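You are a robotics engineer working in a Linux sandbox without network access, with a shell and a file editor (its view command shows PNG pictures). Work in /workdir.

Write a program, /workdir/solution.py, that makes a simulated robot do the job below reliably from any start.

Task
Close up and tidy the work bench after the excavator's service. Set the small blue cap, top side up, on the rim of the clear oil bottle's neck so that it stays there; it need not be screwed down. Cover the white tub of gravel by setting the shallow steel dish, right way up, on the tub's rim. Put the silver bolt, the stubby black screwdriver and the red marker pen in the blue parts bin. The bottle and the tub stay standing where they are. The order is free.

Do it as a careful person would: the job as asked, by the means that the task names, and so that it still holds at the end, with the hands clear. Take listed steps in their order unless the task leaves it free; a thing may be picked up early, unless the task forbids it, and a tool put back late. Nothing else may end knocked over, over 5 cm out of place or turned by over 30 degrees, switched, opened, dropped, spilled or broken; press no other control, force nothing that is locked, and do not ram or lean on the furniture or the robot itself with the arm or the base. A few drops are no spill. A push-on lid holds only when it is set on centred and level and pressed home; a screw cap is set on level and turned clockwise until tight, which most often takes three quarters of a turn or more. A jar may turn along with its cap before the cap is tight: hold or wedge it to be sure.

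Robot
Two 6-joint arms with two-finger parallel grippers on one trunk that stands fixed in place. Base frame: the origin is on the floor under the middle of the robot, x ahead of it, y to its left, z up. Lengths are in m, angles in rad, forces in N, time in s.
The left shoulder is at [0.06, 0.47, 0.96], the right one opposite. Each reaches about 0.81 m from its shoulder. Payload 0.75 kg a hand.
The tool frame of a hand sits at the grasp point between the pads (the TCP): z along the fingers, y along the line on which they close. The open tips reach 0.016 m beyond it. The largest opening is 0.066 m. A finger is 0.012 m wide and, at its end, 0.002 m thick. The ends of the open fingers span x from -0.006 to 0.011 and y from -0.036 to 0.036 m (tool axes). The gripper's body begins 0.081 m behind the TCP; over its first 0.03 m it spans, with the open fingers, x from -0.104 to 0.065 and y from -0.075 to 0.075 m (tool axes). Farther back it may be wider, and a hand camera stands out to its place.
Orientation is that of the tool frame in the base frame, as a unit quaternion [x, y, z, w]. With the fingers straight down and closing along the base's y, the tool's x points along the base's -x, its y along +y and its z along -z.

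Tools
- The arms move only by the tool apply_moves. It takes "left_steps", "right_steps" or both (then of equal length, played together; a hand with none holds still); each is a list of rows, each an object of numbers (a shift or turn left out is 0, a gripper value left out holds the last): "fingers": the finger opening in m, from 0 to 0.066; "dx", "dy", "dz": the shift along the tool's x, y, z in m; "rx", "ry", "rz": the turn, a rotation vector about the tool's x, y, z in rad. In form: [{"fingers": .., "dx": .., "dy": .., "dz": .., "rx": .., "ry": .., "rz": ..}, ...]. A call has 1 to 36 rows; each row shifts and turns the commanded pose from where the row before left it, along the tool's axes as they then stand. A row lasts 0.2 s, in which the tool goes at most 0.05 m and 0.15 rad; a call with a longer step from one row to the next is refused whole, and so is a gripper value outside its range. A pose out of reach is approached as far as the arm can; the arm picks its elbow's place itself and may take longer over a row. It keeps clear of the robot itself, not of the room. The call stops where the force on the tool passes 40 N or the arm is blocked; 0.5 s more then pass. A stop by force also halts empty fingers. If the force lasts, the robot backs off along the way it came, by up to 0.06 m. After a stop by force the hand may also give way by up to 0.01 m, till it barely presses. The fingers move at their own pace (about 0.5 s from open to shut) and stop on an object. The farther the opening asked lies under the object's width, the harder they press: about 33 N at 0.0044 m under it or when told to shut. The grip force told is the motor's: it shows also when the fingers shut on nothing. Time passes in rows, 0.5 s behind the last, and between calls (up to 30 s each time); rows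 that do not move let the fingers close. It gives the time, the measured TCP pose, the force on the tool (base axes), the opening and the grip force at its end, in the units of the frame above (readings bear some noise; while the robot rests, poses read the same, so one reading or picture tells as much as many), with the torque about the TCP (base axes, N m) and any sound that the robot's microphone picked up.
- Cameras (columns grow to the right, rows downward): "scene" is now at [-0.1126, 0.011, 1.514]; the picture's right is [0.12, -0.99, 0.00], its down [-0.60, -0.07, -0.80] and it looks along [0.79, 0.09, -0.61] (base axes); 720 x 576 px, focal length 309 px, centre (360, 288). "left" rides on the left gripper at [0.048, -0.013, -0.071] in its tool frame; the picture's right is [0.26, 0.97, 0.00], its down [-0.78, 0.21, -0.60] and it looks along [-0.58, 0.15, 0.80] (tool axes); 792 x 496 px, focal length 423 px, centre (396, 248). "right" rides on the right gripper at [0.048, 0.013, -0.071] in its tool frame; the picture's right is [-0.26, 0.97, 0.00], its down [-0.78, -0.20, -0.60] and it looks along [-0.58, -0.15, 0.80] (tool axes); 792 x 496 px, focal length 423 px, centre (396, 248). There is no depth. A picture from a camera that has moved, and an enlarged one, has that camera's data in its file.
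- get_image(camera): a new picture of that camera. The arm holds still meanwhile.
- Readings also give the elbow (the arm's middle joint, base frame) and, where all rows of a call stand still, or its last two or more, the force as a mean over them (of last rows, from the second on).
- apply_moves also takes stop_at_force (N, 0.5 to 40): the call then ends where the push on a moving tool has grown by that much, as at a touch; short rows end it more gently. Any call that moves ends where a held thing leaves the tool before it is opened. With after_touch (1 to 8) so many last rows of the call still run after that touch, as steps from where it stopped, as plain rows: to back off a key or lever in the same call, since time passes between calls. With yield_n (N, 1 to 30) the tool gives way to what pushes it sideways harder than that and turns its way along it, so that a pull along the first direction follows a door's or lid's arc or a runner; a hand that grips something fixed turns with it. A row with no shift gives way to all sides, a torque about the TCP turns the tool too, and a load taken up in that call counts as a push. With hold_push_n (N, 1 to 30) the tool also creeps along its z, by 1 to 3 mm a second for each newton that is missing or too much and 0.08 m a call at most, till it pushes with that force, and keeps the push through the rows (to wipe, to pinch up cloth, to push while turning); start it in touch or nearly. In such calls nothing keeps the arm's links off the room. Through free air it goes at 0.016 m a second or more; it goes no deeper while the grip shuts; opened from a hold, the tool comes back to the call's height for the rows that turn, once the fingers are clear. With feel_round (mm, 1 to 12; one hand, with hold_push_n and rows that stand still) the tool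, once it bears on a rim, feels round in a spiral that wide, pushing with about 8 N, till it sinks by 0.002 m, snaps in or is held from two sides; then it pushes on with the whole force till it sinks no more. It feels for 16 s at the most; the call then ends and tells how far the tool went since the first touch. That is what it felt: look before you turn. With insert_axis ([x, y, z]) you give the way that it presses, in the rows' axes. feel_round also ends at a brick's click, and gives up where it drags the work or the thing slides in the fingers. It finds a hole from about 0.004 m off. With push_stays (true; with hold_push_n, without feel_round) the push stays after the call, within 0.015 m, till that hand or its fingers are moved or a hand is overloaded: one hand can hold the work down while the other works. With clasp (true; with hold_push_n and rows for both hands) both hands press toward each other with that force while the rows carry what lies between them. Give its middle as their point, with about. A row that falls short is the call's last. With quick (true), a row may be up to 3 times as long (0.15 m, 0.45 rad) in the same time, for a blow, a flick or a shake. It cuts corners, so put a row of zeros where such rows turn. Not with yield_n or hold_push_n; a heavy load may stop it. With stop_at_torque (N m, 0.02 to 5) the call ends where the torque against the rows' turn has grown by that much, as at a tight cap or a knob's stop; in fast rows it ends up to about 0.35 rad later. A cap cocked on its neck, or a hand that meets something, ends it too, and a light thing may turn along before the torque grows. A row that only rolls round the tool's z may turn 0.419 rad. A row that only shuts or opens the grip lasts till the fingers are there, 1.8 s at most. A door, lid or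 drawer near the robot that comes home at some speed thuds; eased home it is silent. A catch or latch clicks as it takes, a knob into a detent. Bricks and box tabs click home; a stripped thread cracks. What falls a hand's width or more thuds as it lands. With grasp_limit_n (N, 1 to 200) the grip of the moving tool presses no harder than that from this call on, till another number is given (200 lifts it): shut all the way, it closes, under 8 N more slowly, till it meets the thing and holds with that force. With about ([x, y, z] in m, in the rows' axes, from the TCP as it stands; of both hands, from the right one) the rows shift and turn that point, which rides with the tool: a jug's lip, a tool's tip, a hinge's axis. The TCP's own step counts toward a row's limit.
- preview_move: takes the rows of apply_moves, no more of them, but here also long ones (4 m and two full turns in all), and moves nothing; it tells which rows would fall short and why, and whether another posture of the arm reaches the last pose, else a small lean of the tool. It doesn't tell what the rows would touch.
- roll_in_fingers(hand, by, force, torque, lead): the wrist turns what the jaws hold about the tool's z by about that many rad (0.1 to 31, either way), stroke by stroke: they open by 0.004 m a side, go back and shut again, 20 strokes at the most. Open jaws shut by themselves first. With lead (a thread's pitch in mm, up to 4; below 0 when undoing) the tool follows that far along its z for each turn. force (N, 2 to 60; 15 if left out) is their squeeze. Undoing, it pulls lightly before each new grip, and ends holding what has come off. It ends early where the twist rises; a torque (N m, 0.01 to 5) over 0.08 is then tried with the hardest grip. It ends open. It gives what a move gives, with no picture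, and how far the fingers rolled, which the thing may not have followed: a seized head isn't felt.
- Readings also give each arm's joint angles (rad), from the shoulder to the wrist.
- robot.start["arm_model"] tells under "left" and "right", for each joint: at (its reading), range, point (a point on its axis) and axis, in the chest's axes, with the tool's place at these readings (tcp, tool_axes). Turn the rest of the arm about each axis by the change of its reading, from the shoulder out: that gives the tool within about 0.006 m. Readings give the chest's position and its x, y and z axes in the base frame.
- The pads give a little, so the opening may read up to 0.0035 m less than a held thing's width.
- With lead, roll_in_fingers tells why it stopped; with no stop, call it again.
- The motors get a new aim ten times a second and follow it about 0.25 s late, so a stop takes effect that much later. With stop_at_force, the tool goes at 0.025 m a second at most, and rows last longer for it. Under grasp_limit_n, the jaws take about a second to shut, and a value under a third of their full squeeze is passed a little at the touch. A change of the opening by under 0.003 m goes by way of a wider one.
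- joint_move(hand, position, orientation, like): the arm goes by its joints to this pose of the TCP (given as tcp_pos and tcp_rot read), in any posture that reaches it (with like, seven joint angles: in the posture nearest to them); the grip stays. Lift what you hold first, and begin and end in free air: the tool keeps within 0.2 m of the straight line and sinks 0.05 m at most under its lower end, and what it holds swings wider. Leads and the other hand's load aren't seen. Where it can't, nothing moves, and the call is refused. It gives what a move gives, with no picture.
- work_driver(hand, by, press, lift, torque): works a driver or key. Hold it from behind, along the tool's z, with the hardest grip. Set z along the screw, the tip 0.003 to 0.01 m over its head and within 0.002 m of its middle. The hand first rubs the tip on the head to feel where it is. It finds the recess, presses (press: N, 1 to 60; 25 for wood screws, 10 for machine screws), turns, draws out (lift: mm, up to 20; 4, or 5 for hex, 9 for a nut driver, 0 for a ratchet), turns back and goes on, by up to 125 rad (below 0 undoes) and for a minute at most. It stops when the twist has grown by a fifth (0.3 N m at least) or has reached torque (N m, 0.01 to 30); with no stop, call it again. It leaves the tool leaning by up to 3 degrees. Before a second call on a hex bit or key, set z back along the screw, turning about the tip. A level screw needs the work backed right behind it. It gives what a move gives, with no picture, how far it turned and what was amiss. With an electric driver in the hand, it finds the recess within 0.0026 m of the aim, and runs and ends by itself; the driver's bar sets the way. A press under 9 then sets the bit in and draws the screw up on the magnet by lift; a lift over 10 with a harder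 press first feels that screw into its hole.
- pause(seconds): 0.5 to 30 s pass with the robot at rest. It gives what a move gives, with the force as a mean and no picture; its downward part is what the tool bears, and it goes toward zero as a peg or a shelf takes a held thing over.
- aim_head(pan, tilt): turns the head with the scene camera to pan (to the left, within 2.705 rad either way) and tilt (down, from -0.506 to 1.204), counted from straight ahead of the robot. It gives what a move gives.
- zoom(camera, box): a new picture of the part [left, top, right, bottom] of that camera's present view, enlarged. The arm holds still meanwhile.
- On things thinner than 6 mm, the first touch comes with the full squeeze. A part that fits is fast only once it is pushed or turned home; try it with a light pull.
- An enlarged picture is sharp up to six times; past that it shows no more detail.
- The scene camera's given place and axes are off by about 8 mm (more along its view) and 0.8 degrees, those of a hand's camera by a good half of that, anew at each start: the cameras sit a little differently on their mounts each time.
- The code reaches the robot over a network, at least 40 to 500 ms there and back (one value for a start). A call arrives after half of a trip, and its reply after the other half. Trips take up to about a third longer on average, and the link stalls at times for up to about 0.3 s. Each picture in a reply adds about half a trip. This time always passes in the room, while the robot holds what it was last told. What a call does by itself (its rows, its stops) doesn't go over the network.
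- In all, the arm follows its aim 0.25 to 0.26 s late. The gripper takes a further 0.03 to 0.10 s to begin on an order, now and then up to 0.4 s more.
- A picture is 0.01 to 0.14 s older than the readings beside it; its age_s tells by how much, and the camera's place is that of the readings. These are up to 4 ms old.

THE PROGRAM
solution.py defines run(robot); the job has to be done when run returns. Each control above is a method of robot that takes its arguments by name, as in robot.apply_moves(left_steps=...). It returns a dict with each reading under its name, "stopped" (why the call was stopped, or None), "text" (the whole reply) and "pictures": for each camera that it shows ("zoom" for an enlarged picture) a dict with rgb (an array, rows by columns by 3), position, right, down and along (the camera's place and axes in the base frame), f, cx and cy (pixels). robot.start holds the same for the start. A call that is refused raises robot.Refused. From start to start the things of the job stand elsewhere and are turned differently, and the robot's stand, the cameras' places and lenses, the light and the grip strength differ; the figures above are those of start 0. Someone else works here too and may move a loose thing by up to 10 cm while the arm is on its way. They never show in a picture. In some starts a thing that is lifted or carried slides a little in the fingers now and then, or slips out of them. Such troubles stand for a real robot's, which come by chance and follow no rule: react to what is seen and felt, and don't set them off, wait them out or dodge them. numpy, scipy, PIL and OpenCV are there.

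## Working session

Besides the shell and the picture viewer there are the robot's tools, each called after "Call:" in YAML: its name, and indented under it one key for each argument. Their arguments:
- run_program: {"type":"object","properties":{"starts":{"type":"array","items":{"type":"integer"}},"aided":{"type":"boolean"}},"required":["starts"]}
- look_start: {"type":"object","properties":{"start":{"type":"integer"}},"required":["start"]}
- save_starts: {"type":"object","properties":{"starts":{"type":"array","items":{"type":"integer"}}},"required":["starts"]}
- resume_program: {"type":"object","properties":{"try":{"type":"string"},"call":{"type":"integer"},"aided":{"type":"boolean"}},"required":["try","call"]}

Start 0 reads:
time: 0.0
left_tcp_pos: [0.3003, 0.47, 1.1578]
left_tcp_rot: [0.0, 1.0, 0.001, -0.004]
left_ft_force: [-0.1, 0.2, -1.4]
left_ft_torque: [-0.01, -0.03, 0.02]
left_finger_gap: 0.0661
left_gripper_force: 0.1
left_joint angles: [0.002, -0.335, 0.0, 1.587, -0.002, 1.901, 0.002]
left_elbow: [0.0192, 0.4699, 1.2643]
right_tcp_pos: [0.3004, -0.4703, 1.1583]
right_tcp_rot: [0.0, 1.0, 0.0, -0.004]
right_ft_force: [-0.2, 0.5, 1.2]
right_ft_torque: [-0.01, 0.01, 0.0]
right_finger_gap: 0.0659
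right_gripper_force: 0.1
right_joint angles: [-0.002, -0.337, 0.0, 1.585, 0.0, 1.901, -0.003]
right_elbow: [0.0153, -0.4667, 1.2657]
chest position: [-0.0001, 0.0001, 0.9601]
chest axes: [[1.0, 0.0, 0.0], [0.0, 1.0, 0.0], [0.0, 0.0, 1.0]]
head pan, tilt: [0.115, 0.651]
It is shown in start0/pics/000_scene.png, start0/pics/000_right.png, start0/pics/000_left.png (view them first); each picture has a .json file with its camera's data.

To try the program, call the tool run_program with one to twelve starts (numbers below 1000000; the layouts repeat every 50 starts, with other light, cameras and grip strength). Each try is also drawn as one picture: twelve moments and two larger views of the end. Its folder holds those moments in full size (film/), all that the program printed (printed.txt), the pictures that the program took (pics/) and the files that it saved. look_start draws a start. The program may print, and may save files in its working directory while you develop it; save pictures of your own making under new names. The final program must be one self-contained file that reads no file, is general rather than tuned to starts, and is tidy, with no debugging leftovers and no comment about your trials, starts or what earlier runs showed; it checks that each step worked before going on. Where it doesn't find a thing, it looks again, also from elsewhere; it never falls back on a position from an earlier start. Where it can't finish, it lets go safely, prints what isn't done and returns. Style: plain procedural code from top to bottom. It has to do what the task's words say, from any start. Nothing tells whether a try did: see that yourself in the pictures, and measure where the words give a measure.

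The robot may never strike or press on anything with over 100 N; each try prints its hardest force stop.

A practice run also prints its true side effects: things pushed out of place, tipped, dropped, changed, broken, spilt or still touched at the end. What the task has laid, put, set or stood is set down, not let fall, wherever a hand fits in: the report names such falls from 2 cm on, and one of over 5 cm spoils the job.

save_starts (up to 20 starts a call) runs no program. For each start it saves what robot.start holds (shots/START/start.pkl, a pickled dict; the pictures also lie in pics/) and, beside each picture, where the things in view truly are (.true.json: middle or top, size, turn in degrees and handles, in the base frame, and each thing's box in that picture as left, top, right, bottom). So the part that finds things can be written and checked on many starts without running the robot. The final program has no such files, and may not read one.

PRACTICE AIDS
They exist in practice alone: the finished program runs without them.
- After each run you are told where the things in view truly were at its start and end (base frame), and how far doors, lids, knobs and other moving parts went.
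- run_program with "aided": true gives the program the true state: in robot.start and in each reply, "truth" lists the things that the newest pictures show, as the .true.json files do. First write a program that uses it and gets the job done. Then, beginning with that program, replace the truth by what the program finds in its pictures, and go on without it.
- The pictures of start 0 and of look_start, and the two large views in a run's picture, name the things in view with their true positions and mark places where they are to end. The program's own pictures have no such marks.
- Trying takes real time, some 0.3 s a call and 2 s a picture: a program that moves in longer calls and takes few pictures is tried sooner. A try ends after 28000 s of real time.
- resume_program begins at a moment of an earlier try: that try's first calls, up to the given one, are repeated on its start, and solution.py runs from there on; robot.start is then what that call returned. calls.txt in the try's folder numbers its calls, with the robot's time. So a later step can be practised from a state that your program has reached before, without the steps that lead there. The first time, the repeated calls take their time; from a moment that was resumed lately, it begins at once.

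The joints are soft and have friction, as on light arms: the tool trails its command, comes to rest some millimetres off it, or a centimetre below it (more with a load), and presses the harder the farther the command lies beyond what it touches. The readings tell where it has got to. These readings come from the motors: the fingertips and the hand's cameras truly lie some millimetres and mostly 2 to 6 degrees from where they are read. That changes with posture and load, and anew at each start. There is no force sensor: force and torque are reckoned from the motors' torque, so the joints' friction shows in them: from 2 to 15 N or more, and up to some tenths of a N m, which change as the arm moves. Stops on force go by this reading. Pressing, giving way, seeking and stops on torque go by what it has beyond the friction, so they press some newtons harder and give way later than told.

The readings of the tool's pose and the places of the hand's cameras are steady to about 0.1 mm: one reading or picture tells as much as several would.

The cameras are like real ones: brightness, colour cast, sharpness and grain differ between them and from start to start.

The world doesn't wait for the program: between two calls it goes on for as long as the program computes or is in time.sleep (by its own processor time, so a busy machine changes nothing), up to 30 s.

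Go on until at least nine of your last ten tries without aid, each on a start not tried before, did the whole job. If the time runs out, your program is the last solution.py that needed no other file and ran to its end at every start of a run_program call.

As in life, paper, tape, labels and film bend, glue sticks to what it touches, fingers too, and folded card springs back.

```bash
cd /workdir; ls -laR . | head -50; cat start0/pics/*.json; nproc; free -g; python3 -c "import cv2, scipy, numpy, sys; print(cv2.__version__, scipy.__version__, numpy.__version__, sys.version)"; pip list 2>/dev/null
```

```text
.:
total 16
drwxr-xr-x  4 agent agent 4096 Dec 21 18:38 .
drwxr-xr-x 22 root  root  4096 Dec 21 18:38 ..
drwxr-xr-x  2 agent agent 4096 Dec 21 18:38 pics
drwxr-xr-x  3 agent agent 4096 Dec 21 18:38 start0

./pics:
total 8
drwxr-xr-x 2 agent agent 4096 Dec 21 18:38 .
drwxr-xr-x 4 agent agent 4096 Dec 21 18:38 ..

./start0:
total 12
drwxr-xr-x 3 agent agent 4096 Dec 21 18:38 .
drwxr-xr-x 4 agent agent 4096 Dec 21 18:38 ..
drwxr-xr-x 2 agent agent 4096 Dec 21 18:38 pics

./start0/pics:
total 1476
drwxr-xr-x 2 agent agent   4096 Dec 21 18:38 .
drwxr-xr-x 3 agent agent   4096 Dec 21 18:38 ..
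-rw-r--r-- 1 agent agent    197 Jan  1  1970 000_left.json
-rw-r--r-- 1 agent agent 455189 Jan  1  1970 000_left.png
-rw-r--r-- 1 agent agent    198 Jan  1  1970 000_right.json
-rw-r--r-- 1 agent agent 420648 Jan  1  1970 000_right.png
-rw-r--r-- 1 agent agent    197 Jan  1  1970 000_scene.json
-rw-r--r-- 1 agent agent 608896 Jan  1  1970 000_scene.png
{"position": [0.2531, 0.4573, 1.2295], "right": [-0.2549, 0.9669, 0.0039], "down": [0.782, 0.2038, 0.5891], "along": [0.5688, 0.1532, -0.8081], "f": 423.4, "cx": 396.0, "cy": 248.0, "age_s": 0.038}{"position": [0.253, -0.4567, 1.2288], "right": [0.2568, 0.9665, -0.0018], "down": [0.78, -0.2061, 0.5909], "along": [0.5707, -0.1531, -0.8068], "f": 423.4, "cx": 396.0, "cy": 248.0, "age_s": 0.018}{"position": [-0.1126, 0.011, 1.514], "right": [0.1152, -0.9933, 0.0], "down": [-0.6017, -0.0698, -0.7957], "along": [0.7904, 0.0916, -0.6057], "f": 308.7, "cx": 360.0, "cy": 288.0, "age_s": 0.053}2
               total        used        free      shared  buff/cache   available
Mem:               3           0           3           0           0           3
Swap:              0           0           0
4.12.0 1.16.1 2.3.5 3.13.15 (main, Aug  5 2026, 12:25:43) [GCC 15.3.0]
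```

View /workdir/start0/pics/000_scene.png

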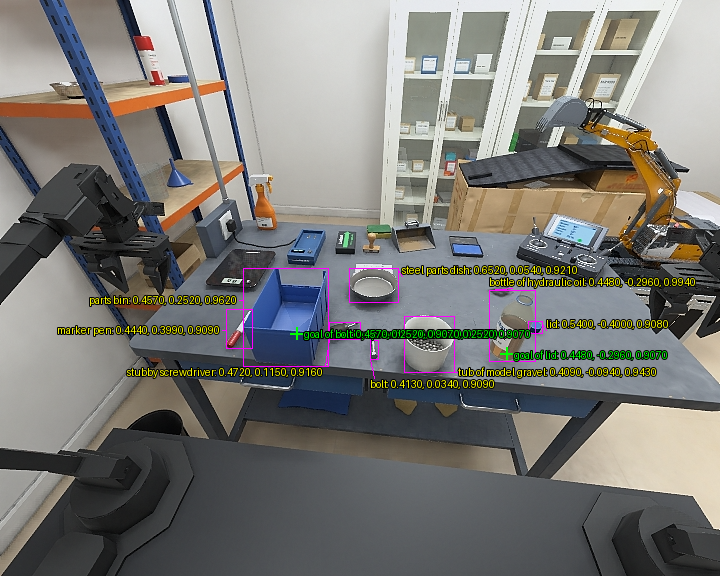

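View /workdir/start0/pics/000_right.png

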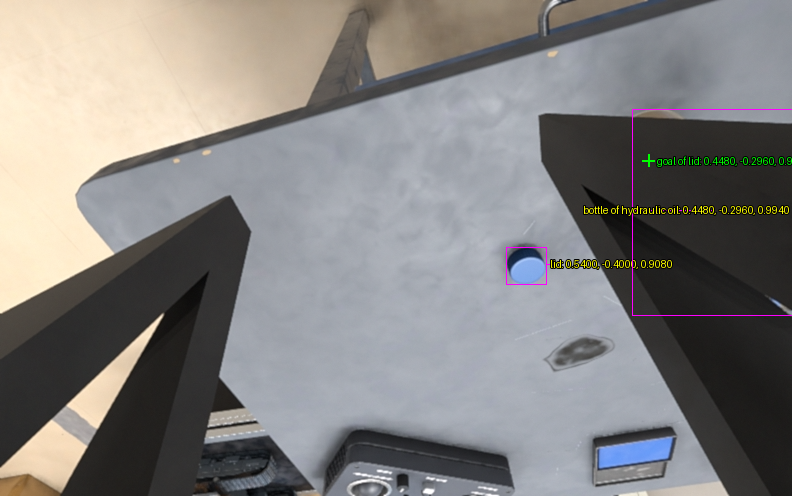

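View /workdir/start0/pics/000_left.png

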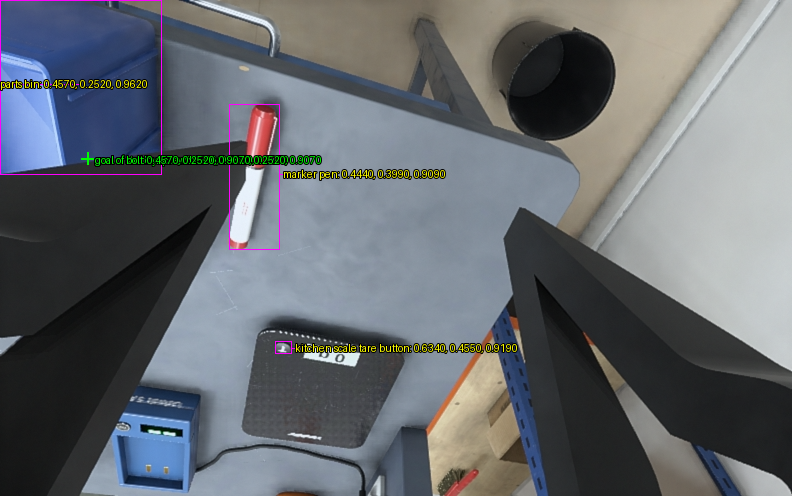

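Call:
save_starts:
  starts: [0,1,2,3,4,5,6,7,8,9,10,11,12,13,14,15,16,17,18,19]

```text
shots/0: start.pkl, pics/000_scene.true.json, pics/000_right.true.json, pics/000_left.true.json
shots/1: start.pkl, pics/000_scene.true.json, pics/000_right.true.json, pics/000_left.true.json
shots/2: start.pkl, pics/000_scene.true.json, pics/000_right.true.json, pics/000_left.true.json
shots/3: start.pkl, pics/000_scene.true.json, pics/000_right.true.json, pics/000_left.true.json
shots/4: start.pkl, pics/000_scene.true.json, pics/000_right.true.json, pics/000_left.true.json
shots/5: start.pkl, pics/000_scene.true.json, pics/000_right.true.json, pics/000_left.true.json
shots/6: start.pkl, pics/000_scene.true.json, pics/000_right.true.json, pics/000_left.true.json
shots/7: start.pkl, pics/000_scene.true.json, pics/000_right.true.json, pics/000_left.true.json
shots/8: start.pkl, pics/000_scene.true.json, pics/000_right.true.json, pics/000_left.true.json
shots/9: start.pkl, pics/000_scene.true.json, pics/000_right.true.json, pics/000_left.true.json
shots/10: start.pkl, pics/000_scene.true.json, pics/000_right.true.json, pics/000_left.true.json
shots/11: start.pkl, pics/000_scene.true.json, pics/000_right.true.json, pics/000_left.true.json
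shots/12: start.pkl, pics/000_scene.true.json, pics/000_right.true.json, pics/000_left.true.json
shots/13: start.pkl, pics/000_scene.true.json, pics/000_right.true.json, pics/000_left.true.json
shots/14: start.pkl, pics/000_scene.true.json, pics/000_right.true.json, pics/000_left.true.json
shots/15: start.pkl, pics/000_scene.true.json, pics/000_right.true.json, pics/000_left.true.json
shots/16: start.pkl, pics/000_scene.true.json, pics/000_right.true.json, pics/000_left.true.json
shots/17: start.pkl, pics/000_scene.true.json, pics/000_right.true.json, pics/000_left.true.json
shots/18: start.pkl, pics/000_scene.true.json, pics/000_right.true.json, pics/000_left.true.json
shots/19: start.pkl, pics/000_scene.true.json, pics/000_right.true.json, pics/000_left.true.json
```

```bash
cd /workdir; ls shots shots/0 shots/0/pics; cat shots/0/pics/*scene*.true.json
```

```text
shots:
0
1
10
11
12
13
14
15
16
17
18
19
2
3
4
5
6
7
8
9

shots/0:
pics
start.pkl

shots/0/pics:
000_left.json
000_left.png
000_left.true.json
000_right.json
000_right.png
000_right.true.json
000_scene.json
000_scene.png
000_scene.true.json
{"time_s": 0.0, "things": [{"name": "lid", "centre": [0.54, -0.4, 0.908], "size": [0.034, 0.034, 0.016], "yaw": -90.0, "tilt": 0, "foot_top_z": [0.9, 0.916], "box": [528, 321, 542, 333]}, {"name": "bottle of hydraulic oil", "centre": [0.448, -0.296, 0.994], "size": [0.068, 0.068, 0.188], "yaw": 173.0, "tilt": 0, "foot_top_z": [0.9, 1.088], "box": [489, 290, 535, 361]}, {"name": "steel parts dish", "centre": [0.652, 0.054, 0.921], "size": [0.15, 0.146, 0.042], "yaw": -89.0, "tilt": 0, "foot_top_z": [0.9, 0.942], "box": [349, 268, 398, 302]}, {"name": "tub of model gravel", "centre": [0.409, -0.094, 0.943], "size": [0.116, 0.113, 0.085], "yaw": -33.0, "tilt": 0, "foot_top_z":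 [0.9, 0.985], "box": [404, 316, 454, 372]}, {"name": "marker pen", "centre": [0.444, 0.399, 0.909], "size": [0.135, 0.02, 0.018], "yaw": 176.0, "tilt": 0, "foot_top_z": [0.9, 0.918], "box": [226, 309, 252, 348]}, {"name": "parts bin", "centre": [0.457, 0.252, 0.962], "size": [0.15, 0.235, 0.125], "yaw": 91.0, "tilt": 0, "foot_top_z": [0.9, 1.025], "handles": [[0.571, 0.254, 0.965]], "box": [243, 268, 328, 366]}, {"name": "stubby screwdriver", "centre": [0.472, 0.115, 0.916], "size": [0.095, 0.036, 0.033], "yaw": -47.0, "tilt": 0, "foot_top_z": [0.9, 0.933], "handles": [[0.454, 0.134, 0.916]], "box": [329, 322, 360, 339]}, {"name": "bolt", "centre": [0.413, 0.034, 0.909], "size": [0.058, 0.02, 0.017], "yaw": 6.0, "tilt": 0, "foot_top_z": [0.9, 0.917], "box": [370, 340, 378, 359]}, {"name": "kitchen scale tare button", "centre": [0.634, 0.455, 0.919], "handles": [[0.634, 0.455, 0.921]], "moves": "slides", "axis": [0.0, 0.0, -1.0], "now": -0.0, "shut_open": [0.0, 0.002]}]}
```

```bash
cd /workdir; cat > /tmp/a.py <<'E'
import json,pickle,numpy as np
for s in range(20):
    T={}
    for c in ['scene','left','right']:
        for t in json.load(open(f'shots/{s}/pics/000_{c}.true.json'))['things']: T[t['name']]=t
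    d=pickle.load(open(f'shots/{s}/start.pkl','rb'))
    print(s, d['head pan, tilt'] if 'head pan, tilt' in d else '', np.round(d['pictures']['scene']['position'],3), d['pictures']['scene']['f'],d['pictures']['left']['f'],d['pictures']['right']['f'], d['left_tcp_pos'], d['right_tcp_pos'])
    for n,t in T.items():
        print('   ',n,t['centre'],t.get('size'),t.get('yaw'),t.get('tilt'),t.get('foot_top_z'))
print(d.keys())
for k,v in d.items():
    if k!='pictures': print(k,v)
E
python3 /tmp/a.py
```

```text
0 [0.115, 0.651] [-0.113  0.011  1.514] 308.7 423.4 423.4 [0.3003, 0.47, 1.1578] [0.3004, -0.4703, 1.1583]
    lid [0.54, -0.4, 0.908] [0.034, 0.034, 0.016] -90.0 0 [0.9, 0.916]
    bottle of hydraulic oil [0.448, -0.296, 0.994] [0.068, 0.068, 0.188] 173.0 0 [0.9, 1.088]
    steel parts dish [0.652, 0.054, 0.921] [0.15, 0.146, 0.042] -89.0 0 [0.9, 0.942]
    tub of model gravel [0.409, -0.094, 0.943] [0.116, 0.113, 0.085] -33.0 0 [0.9, 0.985]
    marker pen [0.444, 0.399, 0.909] [0.135, 0.02, 0.018] 176.0 0 [0.9, 0.918]
    parts bin [0.457, 0.252, 0.962] [0.15, 0.235, 0.125] 91.0 0 [0.9, 1.025]
    stubby screwdriver [0.472, 0.115, 0.916] [0.095, 0.036, 0.033] -47.0 0 [0.9, 0.933]
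    bolt [0.413, 0.034, 0.909] [0.058, 0.02, 0.017] 6.0 0 [0.9, 0.917]
    kitchen scale tare button [0.634, 0.455, 0.919] None None None None
1 [0.0, 0.909] [-0.126 -0.     1.491] 319.7 423.4 423.4 [0.3005, 0.47, 1.1584] [0.3003, -0.4708, 1.1582]
    lid [0.49, -0.45, 0.908] [0.034, 0.034, 0.016] -90.0 0 [0.9, 0.916]
    bottle of hydraulic oil [0.603, -0.368, 0.994] [0.068, 0.068, 0.188] 33.0 0 [0.9, 1.088]
    steel parts dish [0.581, 0.005, 0.921] [0.15, 0.146, 0.042] 115.0 0 [0.9, 0.942]
    tub of model gravel [0.408, -0.178, 0.943] [0.116, 0.113, 0.085] -103.0 0 [0.9, 0.985]
    marker pen [0.365, 0.429, 0.909] [0.135, 0.02, 0.018] -33.0 0 [0.9, 0.918]
    parts bin [0.434, 0.236, 0.962] [0.15, 0.235, 0.125] 77.0 0 [0.9, 1.025]
    stubby screwdriver [0.339, 0.068, 0.916] [0.095, 0.036, 0.033] -106.0 0 [0.9, 0.933]
    bolt [0.415, -0.063, 0.909] [0.058, 0.02, 0.017] -122.0 0 [0.9, 0.917]
    kitchen scale tare button [0.584, 0.405, 0.919] None None None None
    right bench drawer [0.468, -0.32, 0.789] None None None None
    kitchen scale [0.67, 0.46, 0.909] [0.17, 0.22, 0.018] -90.0 0 [0.9, 0.918]
2 [-0.01, 0.578] [-1.090e-01 -1.000e-03  1.521e+00] 356.3 423.4 423.4 [0.3004, 0.4697, 1.1581] [0.3004, -0.4703, 1.1578]
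    lid [0.54, -0.5, 0.908] [0.034, 0.034, 0.016] -90.0 0 [0.9, 0.916]
    bottle of hydraulic oil [0.405, -0.352, 0.994] [0.068, 0.068, 0.188] -82.0 0 [0.9, 1.088]
    steel parts dish [0.62, -0.04, 0.921] [0.15, 0.146, 0.042] -90.0 0 [0.9, 0.942]
    tub of model gravel [0.515, -0.214, 0.943] [0.116, 0.113, 0.085] 100.0 0 [0.9, 0.985]
    marker pen [0.381, 0.328, 0.909] [0.135, 0.02, 0.018] -110.0 0 [0.9, 0.918]
    parts bin [0.67, 0.18, 0.962] [0.15, 0.235, 0.125] -5.0 0 [0.9, 1.025]
    stubby screwdriver [0.423, 0.043, 0.916] [0.095, 0.036, 0.033] 178.0 0 [0.9, 0.933]
    bolt [0.401, -0.139, 0.909] [0.058, 0.02, 0.017] 128.0 0 [0.9, 0.917]
    kitchen scale tare button [0.634, 0.355, 0.919] None None None None
    right bench drawer [0.518, -0.37, 0.789] None None None None
3 [0.077, 0.738] [-0.116  0.007  1.506] 357.6 423.4 423.4 [0.3003, 0.4697, 1.1583] [0.3006, -0.4695, 1.1578]
    lid [0.44, -0.4, 0.908] [0.034, 0.034, 0.016] -90.0 0 [0.9, 0.916]
    bottle of hydraulic oil [0.532, -0.3, 0.994] [0.068, 0.068, 0.188] 35.0 0 [0.9, 1.088]
    steel parts dish [0.52, 0.06, 0.921] [0.15, 0.146, 0.042] -90.0 0 [0.9, 0.942]
    tub of model gravel [0.493, -0.106, 0.943] [0.116, 0.113, 0.085] -25.0 0 [0.9, 0.985]
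    marker pen [0.428, 0.427, 0.909] [0.135, 0.02, 0.018] -103.0 0 [0.9, 0.918]
    parts bin [0.388, 0.248, 0.962] [0.15, 0.235, 0.125] 94.0 0 [0.9, 1.025]
    stubby screwdriver [0.365, 0.046, 0.916] [0.095, 0.036, 0.033] 59.0 0 [0.9, 0.933]
    bolt [0.304, -0.029, 0.909] [0.058, 0.02, 0.017] 178.0 0 [0.9, 0.917]
    kitchen scale tare button [0.534, 0.455, 0.919] None None None None
    kitchen scale [0.62, 0.51, 0.909] [0.17, 0.22, 0.018] -90.0 0 [0.9, 0.918]
    left bench drawer [0.418, 0.315, 0.789] None None None None
    right bench drawer [0.418, -0.27, 0.789] None None None None
4 [0.133, 0.96] [-0.13   0.01   1.487] 301.0 423.4 423.4 [0.2472, 0.1522, 1.2118] [0.3004, -0.4704, 1.1585]
    lid [0.49, -0.35, 0.908] [0.034, 0.034, 0.016] -90.0 0 [0.9, 0.916]
    bottle of hydraulic oil [0.335, -0.176, 0.994] [0.068, 0.068, 0.188] 46.0 0 [0.9, 1.088]
    steel parts dish [0.57, 0.11, 0.921] [0.15, 0.146, 0.042] -90.0 0 [0.9, 0.942]
    tub of model gravel [0.503, -0.077, 0.943] [0.116, 0.113, 0.085] 114.0 0 [0.9, 0.985]
    marker pen [0.433, 0.487, 0.909] [0.135, 0.02, 0.018] 151.0 0 [0.9, 0.918]
    parts bin [0.438, 0.299, 0.962] [0.15, 0.235, 0.125] -85.0 0 [0.9, 1.025]
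    stubby screwdriver [0.35, 0.151, 0.916] [0.095, 0.036, 0.033] 76.0 0 [0.9, 0.933]
    bolt [0.356, 0.021, 0.909] [0.058, 0.02, 0.017] -88.0 0 [0.9, 0.917]
5 [-0.03, 0.813] [-0.12  -0.003  1.499] 287.1 423.4 423.4 [0.3004, 0.4698, 1.1579] [0.3006, -0.4693, 1.1578]
    lid [0.54, -0.45, 0.908] [0.034, 0.034, 0.016] -90.0 0 [0.9, 0.916]
    bottle of hydraulic oil [0.42, -0.379, 0.994] [0.068, 0.068, 0.188] 154.0 0 [0.9, 1.088]
    steel parts dish [0.62, 0.01, 0.921] [0.15, 0.146, 0.042] -90.0 0 [0.9, 0.942]
    tub of model gravel [0.58, -0.171, 0.943] [0.116, 0.113, 0.085] -50.0 0 [0.9, 0.985]
    marker pen [0.416, 0.358, 0.909] [0.135, 0.02, 0.018] -174.0 0 [0.9, 0.918]
    parts bin [0.576, 0.228, 0.962] [0.15, 0.235, 0.125] -87.0 0 [0.9, 1.025]
    stubby screwdriver [0.474, 0.091, 0.916] [0.095, 0.036, 0.033] -165.0 0 [0.9, 0.933]
    bolt [0.467, -0.014, 0.909] [0.058, 0.02, 0.017] -100.0 0 [0.9, 0.917]
    kitchen scale tare button [0.634, 0.405, 0.919] None None None None
6 [0.204, 0.641] [-0.114  0.019  1.515] 291.2 423.4 423.4 [0.3005, 0.4699, 1.1574] [0.3007, -0.4698, 1.158]
    lid [0.49, -0.4, 0.908] [0.034, 0.034, 0.016] -90.0 0 [0.9, 0.916]
    bottle of hydraulic oil [0.44, -0.235, 0.994] [0.068, 0.068, 0.188] -74.0 0 [0.9, 1.088]
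    steel parts dish [0.559, 0.066, 0.921] [0.15, 0.146, 0.042] -72.0 0 [0.9, 0.942]
    tub of model gravel [0.49, -0.1, 0.943] [0.116, 0.113, 0.085] -90.0 0 [0.9, 0.985]
    marker pen [0.399, 0.557, 0.909] [0.135, 0.02, 0.018] -24.0 0 [0.9, 0.918]
    parts bin [0.427, 0.358, 0.962] [0.15, 0.235, 0.125] -164.0 0 [0.9, 1.025]
    stubby screwdriver [0.393, 0.015, 0.916] [0.095, 0.036, 0.033] 103.0 0 [0.9, 0.933]
    bolt [0.321, 0.032, 0.909] [0.058, 0.02, 0.017] -97.0 0 [0.9, 0.917]
    left bench drawer [0.468, 0.315, 0.789] None None None None
    kitchen scale [0.67, 0.51, 0.909] [0.17, 0.22, 0.018] -90.0 0 [0.9, 0.918]
7 [0.133, 0.881] [-0.124  0.011  1.493] 276.9 423.4 423.4 [0.3004, 0.4698, 1.1582] [0.3006, -0.4698, 1.1583]
    lid [0.44, -0.4, 0.908] [0.034, 0.034, 0.016] -90.0 0 [0.9, 0.916]
    bottle of hydraulic oil [0.38, -0.22, 0.994] [0.068, 0.068, 0.188] 8.0 0 [0.9, 1.088]
    steel parts dish [0.51, 0.06, 0.921] [0.15, 0.146, 0.042] -90.0 0 [0.9, 0.942]
    tub of model gravel [0.493, -0.089, 0.943] [0.116, 0.113, 0.085] -4.0 0 [0.9, 0.985]
    marker pen [0.418, 0.507, 0.909] [0.135, 0.02, 0.018] -143.0 0 [0.9, 0.918]
    parts bin [0.435, 0.292, 0.962] [0.15, 0.235, 0.125] -88.0 0 [0.9, 1.025]
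    stubby screwdriver [0.29, 0.123, 0.916] [0.095, 0.036, 0.033] 110.0 0 [0.9, 0.933]
    bolt [0.331, -0.051, 0.909] [0.058, 0.02, 0.017] -138.0 0 [0.9, 0.917]
    kitchen scale tare button [0.534, 0.455, 0.919] None None None None
    kitchen scale [0.62, 0.51, 0.909] [0.17, 0.22, 0.018] -90.0 0 [0.9, 0.918]
    left bench drawer [0.418, 0.315, 0.789] None None None None
    right bench drawer [0.418, -0.27, 0.789] None None None None
8 [0.269, 0.586] [-0.113  0.026  1.52 ] 333.2 423.4 423.4 [0.3003, 0.2922, 1.213] [0.3005, -0.4704, 1.1586]
    lid [0.49, -0.25, 0.908] [0.034, 0.034, 0.016] -90.0 0 [0.9, 0.916]
    bottle of hydraulic oil [0.461, -0.097, 0.994] [0.068, 0.068, 0.188] 78.0 0 [0.9, 1.088]
    steel parts dish [0.592, 0.199, 0.921] [0.15, 0.146, 0.042] -176.0 0 [0.9, 0.942]
    tub of model gravel [0.544, 0.036, 0.943] [0.116, 0.113, 0.085] 82.0 0 [0.9, 0.985]
    marker pen [0.354, 0.449, 0.909] [0.135, 0.02, 0.018] -77.0 0 [0.9, 0.918]
    parts bin [0.562, 0.404, 0.962] [0.15, 0.235, 0.125] 72.0 0 [0.9, 1.025]
    stubby screwdriver [0.324, 0.227, 0.916] [0.095, 0.036, 0.033] 98.0 0 [0.9, 0.933]
    bolt [0.434, 0.17, 0.909] [0.058, 0.02, 0.017] -115.0 0 [0.9, 0.917]
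9 [-0.014, 0.785] [-1.180e-01 -1.000e-03  1.502e+00] 304.3 423.4 423.4 [0.3002, 0.4696, 1.1582] [0.2775, -0.2203, 1.2127]
    lid [0.49, -0.55, 0.908] [0.034, 0.034, 0.016] -90.0 0 [0.9, 0.916]
    bottle of hydraulic oil [0.529, -0.434, 0.994] [0.068, 0.068, 0.188] -85.0 0 [0.9, 1.088]
    steel parts dish [0.57, -0.09, 0.921] [0.15, 0.146, 0.042] -90.0 0 [0.9, 0.942]
    tub of model gravel [0.43, -0.298, 0.943] [0.116, 0.113, 0.085] -105.0 0 [0.9, 0.985]
    marker pen [0.367, 0.395, 0.909] [0.135, 0.02, 0.018] 82.0 0 [0.9, 0.918]
    parts bin [0.486, 0.146, 0.962] [0.15, 0.235, 0.125] 91.0 0 [0.9, 1.025]
    stubby screwdriver [0.341, 0.008, 0.916] [0.095, 0.036, 0.033] -17.0 0 [0.9, 0.933]
    bolt [0.366, -0.187, 0.909] [0.058, 0.02, 0.017] 164.0 0 [0.9, 0.917]
10 [0.168, 0.602] [-0.111  0.016  1.519] 298.9 423.4 423.4 [0.3004, 0.4699, 1.1582] [0.3008, -0.4701, 1.1584]
    lid [0.44, -0.4, 0.908] [0.034, 0.034, 0.016] -90.0 0 [0.9, 0.916]
    bottle of hydraulic oil [0.335, -0.212, 0.994] [0.068, 0.068, 0.188] 82.0 0 [0.9, 1.088]
    steel parts dish [0.525, 0.064, 0.921] [0.15, 0.146, 0.042] -8.0 0 [0.9, 0.942]
    tub of model gravel [0.49, -0.13, 0.943] [0.116, 0.113, 0.085] -80.0 0 [0.9, 0.985]
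    marker pen [0.33, 0.498, 0.909] [0.135, 0.02, 0.018] 151.0 0 [0.9, 0.918]
    parts bin [0.538, 0.304, 0.962] [0.15, 0.235, 0.125] 89.0 0 [0.9, 1.025]
    stubby screwdriver [0.351, 0.079, 0.916] [0.095, 0.036, 0.033] -160.0 0 [0.9, 0.933]
    bolt [0.335, -0.051, 0.909] [0.058, 0.02, 0.017] -90.0 0 [0.9, 0.917]
    kitchen scale tare button [0.534, 0.455, 0.919] None None None None
    kitchen scale [0.62, 0.51, 0.909] [0.17, 0.22, 0.018] -90.0 0 [0.9, 0.918]
    left bench drawer [0.418, 0.315, 0.789] None None None None
    right bench drawer [0.418, -0.27, 0.789] None None None None
11 [-0.082, 0.827] [-0.121 -0.007  1.498] 318.6 423.4 423.4 [0.3002, 0.4701, 1.158] [0.3004, -0.4697, 1.158]
    lid [0.54, -0.45, 0.908] [0.034, 0.034, 0.016] -90.0 0 [0.9, 0.916]
    bottle of hydraulic oil [0.451, -0.294, 0.994] [0.068, 0.068, 0.188] 51.0 0 [0.9, 1.088]
    steel parts dish [0.62, 0.01, 0.921] [0.15, 0.146, 0.042] -90.0 0 [0.9, 0.942]
    tub of model gravel [0.598, -0.226, 0.943] [0.116, 0.113, 0.085] 165.0 0 [0.9, 0.985]
    marker pen [0.409, 0.33, 0.909] [0.135, 0.02, 0.018] 92.0 0 [0.9, 0.918]
    parts bin [0.57, 0.219, 0.962] [0.15, 0.235, 0.125] -73.0 0 [0.9, 1.025]
    stubby screwdriver [0.41, 0.06, 0.916] [0.095, 0.036, 0.033] -178.0 0 [0.9, 0.933]
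    bolt [0.423, -0.062, 0.909] [0.058, 0.02, 0.017] -66.0 0 [0.9, 0.917]
    kitchen scale tare button [0.634, 0.405, 0.919] None None None None
12 [-0.014, 0.82] [-1.200e-01 -1.000e-03  1.498e+00] 332.2 423.4 423.4 [0.3003, 0.4699, 1.1581] [0.3006, -0.4696, 1.1579]
    lid [0.49, -0.45, 0.908] [0.034, 0.034, 0.016] -90.0 0 [0.9, 0.916]
    bottle of hydraulic oil [0.422, -0.384, 0.994] [0.068, 0.068, 0.188] 9.0 0 [0.9, 1.088]
    steel parts dish [0.57, 0.01, 0.921] [0.15, 0.146, 0.042] -90.0 0 [0.9, 0.942]
    tub of model gravel [0.441, -0.163, 0.943] [0.116, 0.113, 0.085] -58.0 0 [0.9, 0.985]
    marker pen [0.392, 0.414, 0.909] [0.135, 0.02, 0.018] 55.0 0 [0.9, 0.918]
    parts bin [0.511, 0.234, 0.962] [0.15, 0.235, 0.125] -99.0 0 [0.9, 1.025]
    stubby screwdriver [0.344, 0.089, 0.916] [0.095, 0.036, 0.033] -169.0 0 [0.9, 0.933]
    bolt [0.403, -0.042, 0.909] [0.058, 0.02, 0.017] 172.0 0 [0.9, 0.917]
    kitchen scale tare button [0.584, 0.405, 0.919] None None None None
    right bench drawer [0.468, -0.32, 0.789] None None None None
    kitchen scale [0.67, 0.46, 0.909] [0.17, 0.22, 0.018] -90.0 0 [0.9, 0.918]
13 [-0.051, 0.773] [-0.118 -0.004  1.503] 319.7 423.4 423.4 [0.3, 0.4705, 1.158] [0.3005, -0.4697, 1.1583]
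    lid [0.49, -0.4, 0.908] [0.034, 0.034, 0.016] -90.0 0 [0.9, 0.916]
    bottle of hydraulic oil [0.517, -0.156, 0.994] [0.068, 0.068, 0.188] -40.0 0 [0.9, 1.088]
    steel parts dish [0.59, 0.053, 0.921] [0.15, 0.146, 0.042] -89.0 0 [0.9, 0.942]
    tub of model gravel [0.358, -0.128, 0.943] [0.116, 0.113, 0.085] 129.0 0 [0.9, 0.985]
    marker pen [0.521, 0.376, 0.909] [0.135, 0.02, 0.018] 21.0 0 [0.9, 0.918]
    parts bin [0.525, 0.235, 0.962] [0.15, 0.235, 0.125] -87.0 0 [0.9, 1.025]
    stubby screwdriver [0.432, 0.066, 0.916] [0.095, 0.036, 0.033] -2.0 0 [0.9, 0.933]
    bolt [0.341, 0.103, 0.909] [0.058, 0.02, 0.017] 98.0 0 [0.9, 0.917]
    kitchen scale tare button [0.584, 0.455, 0.919] None None None None
    left bench drawer [0.468, 0.315, 0.789] None None None None
    kitchen scale [0.67, 0.51, 0.909] [0.17, 0.22, 0.018] -90.0 0 [0.9, 0.918]
14 [0.229, 0.824] [-0.123  0.02   1.498] 279.0 423.4 423.4 [0.2895, 0.2047, 1.2128] [0.3008, -0.47, 1.1583]
    lid [0.54, -0.3, 0.908] [0.034, 0.034, 0.016] -90.0 0 [0.9, 0.916]
    bottle of hydraulic oil [0.452, -0.133, 0.994] [0.068, 0.068, 0.188] -70.0 0 [0.9, 1.088]
    steel parts dish [0.62, 0.16, 0.921] [0.15, 0.146, 0.042] -90.0 0 [0.9, 0.942]
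    tub of model gravel [0.566, -0.004, 0.943] [0.116, 0.113, 0.085] -78.0 0 [0.9, 0.985]
    marker pen [0.438, 0.493, 0.909] [0.135, 0.02, 0.018] -175.0 0 [0.9, 0.918]
    parts bin [0.536, 0.349, 0.962] [0.15, 0.235, 0.125] -79.0 0 [0.9, 1.025]
    stubby screwdriver [0.441, 0.163, 0.916] [0.095, 0.036, 0.033] 85.0 0 [0.9, 0.933]
    bolt [0.438, -0.024, 0.909] [0.058, 0.02, 0.017] 145.0 0 [0.9, 0.917]
15 [-0.112, 0.583] [-0.11  -0.011  1.521] 286.8 423.4 423.4 [0.3003, 0.4698, 1.1574] [0.2968, -0.1948, 1.2131]
    lid [0.59, -0.45, 0.908] [0.034, 0.034, 0.016] -90.0 0 [0.9, 0.916]
    bottle of hydraulic oil [0.456, -0.356, 0.994] [0.068, 0.068, 0.188] -79.0 0 [0.9, 1.088]
    steel parts dish [0.675, -0.1, 0.921] [0.15, 0.146, 0.042] -175.0 0 [0.9, 0.942]
    tub of model gravel [0.478, -0.145, 0.943] [0.116, 0.113, 0.085] -25.0 0 [0.9, 0.985]
    marker pen [0.547, 0.461, 0.909] [0.135, 0.02, 0.018] -117.0 0 [0.9, 0.918]
    parts bin [0.541, 0.222, 0.962] [0.15, 0.235, 0.125] 179.0 0 [0.9, 1.025]
    stubby screwdriver [0.465, 0.052, 0.916] [0.095, 0.036, 0.033] -1.0 0 [0.9, 0.933]
    bolt [0.475, -0.038, 0.909] [0.058, 0.02, 0.017] 8.0 0 [0.9, 0.917]
16 [0.031, 0.775] [-0.118  0.003  1.503] 292.2 423.4 423.4 [0.3006, 0.1886, 1.211] [0.3008, -0.4705, 1.1584]
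    lid [0.54, -0.35, 0.908] [0.034, 0.034, 0.016] -90.0 0 [0.9, 0.916]
    bottle of hydraulic oil [0.405, -0.115, 0.994] [0.068, 0.068, 0.188] 167.0 0 [0.9, 1.088]
    steel parts dish [0.624, 0.118, 0.921] [0.15, 0.146, 0.042] -170.0 0 [0.9, 0.942]
    tub of model gravel [0.599, -0.163, 0.943] [0.116, 0.113, 0.085] -54.0 0 [0.9, 0.985]
    marker pen [0.517, 0.497, 0.909] [0.135, 0.02, 0.018] 30.0 0 [0.9, 0.918]
    parts bin [0.555, 0.298, 0.962] [0.15, 0.235, 0.125] -91.0 0 [0.9, 1.025]
    stubby screwdriver [0.371, 0.17, 0.916] [0.095, 0.036, 0.033] 98.0 0 [0.9, 0.933]
    bolt [0.46, 0.086, 0.909] [0.058, 0.02, 0.017] -7.0 0 [0.9, 0.917]
17 [-0.038, 0.789] [-0.119 -0.003  1.501] 268.7 423.4 423.4 [0.3007, 0.4698, 1.1576] [0.2482, -0.1506, 1.2112]
    lid [0.54, -0.45, 0.908] [0.034, 0.034, 0.016] -90.0 0 [0.9, 0.916]
    bottle of hydraulic oil [0.58, -0.314, 0.994] [0.068, 0.068, 0.188] -116.0 0 [0.9, 1.088]
    steel parts dish [0.607, -0.01, 0.921] [0.15, 0.146, 0.042] -79.0 0 [0.9, 0.942]
    tub of model gravel [0.533, -0.187, 0.943] [0.116, 0.113, 0.085] 170.0 0 [0.9, 0.985]
    marker pen [0.412, 0.393, 0.909] [0.135, 0.02, 0.018] 106.0 0 [0.9, 0.918]
    parts bin [0.626, 0.239, 0.962] [0.15, 0.235, 0.125] -76.0 0 [0.9, 1.025]
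    stubby screwdriver [0.381, 0.054, 0.916] [0.095, 0.036, 0.033] -83.0 0 [0.9, 0.933]
    bolt [0.374, -0.138, 0.909] [0.058, 0.02, 0.017] -102.0 0 [0.9, 0.917]
    kitchen scale tare button [0.634, 0.405, 0.919] None None None None
18 [0.262, 0.829] [-0.124  0.022  1.498] 342.9 423.4 423.4 [0.3038, 0.2885, 1.2133] [0.3002, -0.4701, 1.1583]
    lid [0.44, -0.3, 0.908] [0.034, 0.034, 0.016] -90.0 0 [0.9, 0.916]
    bottle of hydraulic oil [0.397, -0.121, 0.994] [0.068, 0.068, 0.188] 89.0 0 [0.9, 1.088]
    steel parts dish [0.543, 0.154, 0.921] [0.15, 0.146, 0.042] 6.0 0 [0.9, 0.942]
    tub of model gravel [0.458, -0.004, 0.943] [0.116, 0.113, 0.085] 179.0 0 [0.9, 0.985]
    marker pen [0.318, 0.573, 0.909] [0.135, 0.02, 0.018] -140.0 0 [0.9, 0.918]
    parts bin [0.457, 0.388, 0.962] [0.15, 0.235, 0.125] -103.0 0 [0.9, 1.025]
    stubby screwdriver [0.312, 0.196, 0.916] [0.095, 0.036, 0.033] -78.0 0 [0.9, 0.933]
    bolt [0.394, 0.117, 0.909] [0.058, 0.02, 0.017] 41.0 0 [0.9, 0.917]
19 [0.038, 0.691] [-0.114  0.004  1.51 ] 344.9 423.4 423.4 [0.2487, 0.1503, 1.2108] [0.3, -0.47, 1.1584]
    lid [0.54, -0.4, 0.908] [0.034, 0.034, 0.016] -90.0 0 [0.9, 0.916]
    bottle of hydraulic oil [0.576, -0.252, 0.994] [0.068, 0.068, 0.188] -12.0 0 [0.9, 1.088]
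    steel parts dish [0.646, 0.05, 0.921] [0.15, 0.146, 0.042] -92.0 0 [0.9, 0.942]
    tub of model gravel [0.45, 0.0, 0.943] [0.116, 0.113, 0.085] 95.0 0 [0.9, 0.985]
    marker pen [0.526, 0.554, 0.909] [0.135, 0.02, 0.018] 150.0 0 [0.9, 0.918]
    parts bin [0.534, 0.281, 0.962] [0.15, 0.235, 0.125] -78.0 0 [0.9, 1.025]
    stubby screwdriver [0.394, 0.12, 0.916] [0.095, 0.036, 0.033] 165.0 0 [0.9, 0.933]
    bolt [0.507, 0.15, 0.909] [0.058, 0.02, 0.017] 163.0 0 [0.9, 0.917]
dict_keys(['stopped', 'text', 'time', 'left_tcp_pos', 'left_tcp_rot', 'left_ft_force', 'left_ft_torque', 'left_finger_gap', 'left_gripper_force', 'left_joint angles', 'left_elbow', 'right_tcp_pos', 'right_tcp_rot', 'right_ft_force', 'right_ft_torque', 'right_finger_gap', 'right_gripper_force', 'right_joint angles', 'right_elbow', 'chest position', 'chest axes', 'head pan, tilt', 'pictures', 'arm_model'])
stopped None
text time: 0.0
left_tcp_pos: [0.2487, 0.1503, 1.2108]
left_tcp_rot: [0.0, 1.0, 0.003, -0.002]
left_ft_force: [-0.4, 1.7, -2.1]
left_ft_torque: [-0.08, -0.04, -0.03]
left_finger_gap: 0.0661
left_gripper_force: 0.2
left_joint angles: [1.037, 0.234, 0.0, 0.724, 0.0, 2.192, 1.037]
left_elbow: [0.1235, 0.3601, 1.2377]
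right_tcp_pos: [0.3, -0.47, 1.1584]
right_tcp_rot: [0.002, 1.0, 0.001, -0.004]
right_ft_force: [-0.5, 0.3, -0.5]
right_ft_torque: [-0.01, -0.02, 0.0]
right_finger_gap: 0.0659
right_gripper_force: 0.0
right_joint angles: [0.0, -0.337, 0.0, 1.585, 0.002, 1.901, 0.002]
right_elbow: [0.0166, -0.4688, 1.2621]
chest position: [0.0002, -0.0001, 0.9601]
chest axes: [[1.0, 0.0, 0.0], [0.0, 1.0, 0.0], [0.0, 0.0, 1.0]]
head pan, tilt: [0.038, 0.691]
time 0.0
left_tcp_pos [0.2487, 0.1503, 1.2108]
left_tcp_rot [0.0, 1.0, 0.003, -0.002]
left_ft_force [-0.4, 1.7, -2.1]
left_ft_torque [-0.08, -0.04, -0.03]
left_finger_gap 0.0661
left_gripper_force 0.2
left_joint angles [1.037, 0.234, 0.0, 0.724, 0.0, 2.192, 1.037]
left_elbow [0.1235, 0.3601, 1.2377]
right_tcp_pos [0.3, -0.47, 1.1584]
right_tcp_rot [0.002, 1.0, 0.001, -0.004]
right_ft_force [-0.5, 0.3, -0.5]
right_ft_torque [-0.01, -0.02, 0.0]
right_finger_gap 0.0659
right_gripper_force 0.0
right_joint angles [0.0, -0.337, 0.0, 1.585, 0.002, 1.901, 0.002]
right_elbow [0.0166, -0.4688, 1.2621]
chest position [0.0002, -0.0001, 0.9601]
chest axes [[1.0, 0.0, 0.0], [0.0, 1.0, 0.0], [0.0, 0.0, 1.0]]
head pan, tilt [0.038, 0.691]
arm_model {'left': {'at': [1.03742, 0.2337, 0.0, 0.72466, 0.00017, 2.19126, 1.03707], 'range': [[-3.05433, 3.05433], [-1.81514, 1.22173], [0.0, 0.0], [0.03491, 3.10669], [-3.05433, 3.05433], [-1.8326, 2.19911], [-3.05433, 3.05433]], 'point': [[0.06, 0.47, -0.048], [0.06, 0.47, 0.0], [0.06, 0.47, 0.0], [0.1248, 0.3603, 0.2781], [0.208, 0.2194, 0.393], [0.2496, 0.1489, 0.4505], [0.2492, 0.1496, 0.3458]], 'axis': [[0.0, 0.0, -1.0], [0.8611, 0.5085, 0.0], [0.0, 0.0, 0.0], [0.8611, 0.5085, 0.0], [-0.4161, 0.7046, -0.5749], [0.8611, 0.5084, -0.0002], [0.0042, -0.0068, 1.0]], 'slides': [False, False, False, False, False, False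, False], 'tcp': [0.2488, 0.1503, 0.2508], 'tool_axes': [[-1.0, -0.0004, 0.0034], [-0.0003, 1.0, 0.0068], [-0.0034, 0.0068, -1.0]]}, 'right': {'at': [-0.00087, -0.33685, 0.0, 1.58458, 0.0014, 1.90101, 0.00227], 'range': [[-3.05433, 3.05433], [-1.81514, 1.22173], [0.0, 0.0], [0.03491, 3.10669], [-3.05433, 3.05433], [-1.8326, 2.19911], [-3.05433, 3.05433]], 'point': [[0.06, -0.47, -0.0481], [0.06, -0.47, 0.0], [0.06, -0.47, 0.0], [0.0171, -0.47, 0.3028], [0.2067, -0.4701, 0.3663], [0.3016, -0.4702, 0.3981], [0.3008, -0.47, 0.2933]], 'axis': [[0.0, 0.0, 1.0], [0.0008, 1.0, 0.0], [0.0, 0.0, 0.0], [0.0008, 1.0, 0.0], [0.9483, -0.0008, 0.3174], [0.0003, 1.0, 0.0014], [-0.0072, 0.0014, -1.0]], 'slides': [False, False, False, False, False, False, False], 'tcp': [0.3002, -0.4699, 0.1983], 'tool_axes': [[-1.0, 0.0034, 0.0064], [0.0034, 1.0, 0.0013], [-0.0064, 0.0014, -1.0]]}}
```

Call:
save_starts:
  starts: [20,21,22,23,24,25,26,27,28,29,30,31,32,33,34,35,36,37,38,39]

```text
shots/20: start.pkl, pics/000_scene.true.json, pics/000_right.true.json, pics/000_left.true.json
shots/21: start.pkl, pics/000_scene.true.json, pics/000_right.true.json, pics/000_left.true.json
shots/22: start.pkl, pics/000_scene.true.json, pics/000_right.true.json, pics/000_left.true.json
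shots/23: start.pkl, pics/000_scene.true.json, pics/000_right.true.json, pics/000_left.true.json
shots/24: start.pkl, pics/000_scene.true.json, pics/000_right.true.json, pics/000_left.true.json
shots/25: start.pkl, pics/000_scene.true.json, pics/000_right.true.json, pics/000_left.true.json
shots/26: start.pkl, pics/000_scene.true.json, pics/000_right.true.json, pics/000_left.true.json
shots/27: start.pkl, pics/000_scene.true.json, pics/000_right.true.json, pics/000_left.true.json
shots/28: start.pkl, pics/000_scene.true.json, pics/000_right.true.json, pics/000_left.true.json
shots/29: start.pkl, pics/000_scene.true.json, pics/000_right.true.json, pics/000_left.true.json
shots/30: start.pkl, pics/000_scene.true.json, pics/000_right.true.json, pics/000_left.true.json
shots/31: start.pkl, pics/000_scene.true.json, pics/000_right.true.json, pics/000_left.true.json
shots/32: start.pkl, pics/000_scene.true.json, pics/000_right.true.json, pics/000_left.true.json
shots/33: start.pkl, pics/000_scene.true.json, pics/000_right.true.json, pics/000_left.true.json
shots/34: start.pkl, pics/000_scene.true.json, pics/000_right.true.json, pics/000_left.true.json
shots/35: start.pkl, pics/000_scene.true.json, pics/000_right.true.json, pics/000_left.true.json
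shots/36: start.pkl, pics/000_scene.true.json, pics/000_right.true.json, pics/000_left.true.json
shots/37: start.pkl, pics/000_scene.true.json, pics/000_right.true.json, pics/000_left.true.json
shots/38: start.pkl, pics/000_scene.true.json, pics/000_right.true.json, pics/000_left.true.json
shots/39: start.pkl, pics/000_scene.true.json, pics/000_right.true.json, pics/000_left.true.json
```

```bash
cd /workdir; mkdir -p dev view; cat > dev/mont.py <<'E'
import sys,cv2,numpy as np
def mont(files,out,cols=3,scale=1.0,labels=None):
    ims=[]
    for i,f in enumerate(files):
        im=cv2.imread(f) if isinstance(f,str) else f
        im=cv2.resize(im,None,fx=scale,fy=scale,interpolation=cv2.INTER_AREA if scale<1 else cv2.INTER_CUBIC)
        lab=labels[i] if labels else (f if isinstance(f,str) else str(i))
        im=im.copy()
        cv2.putText(im,lab[-40:],(3,14),0,0.45,(0,0,0),3);cv2.putText(im,lab[-40:],(3,14),0,0.45,(0,255,255),1)
        ims.append(im)
    h=max(i.shape[0] for i in ims);w=max(i.shape[1] for i in ims)
    rows=(len(ims)+cols-1)//cols
    M=np.zeros((rows*h,cols*w,3),np.uint8)
    for k,im in enumerate(ims):
        M[k//cols*h:k//cols*h+im.shape[0],k%cols*w:k%cols*w+im.shape[1]]=im
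    cv2.imwrite(out,M)
if __name__=='__main__':
    mont(sys.argv[4:],sys.argv[1],int(sys.argv[2]),float(sys.argv[3]))
E
python3 dev/mont.py view/m.png 3 0.8 shots/{1,2,4,6,8,9}/pics/000_scene.png
```

```text
(no output)
```

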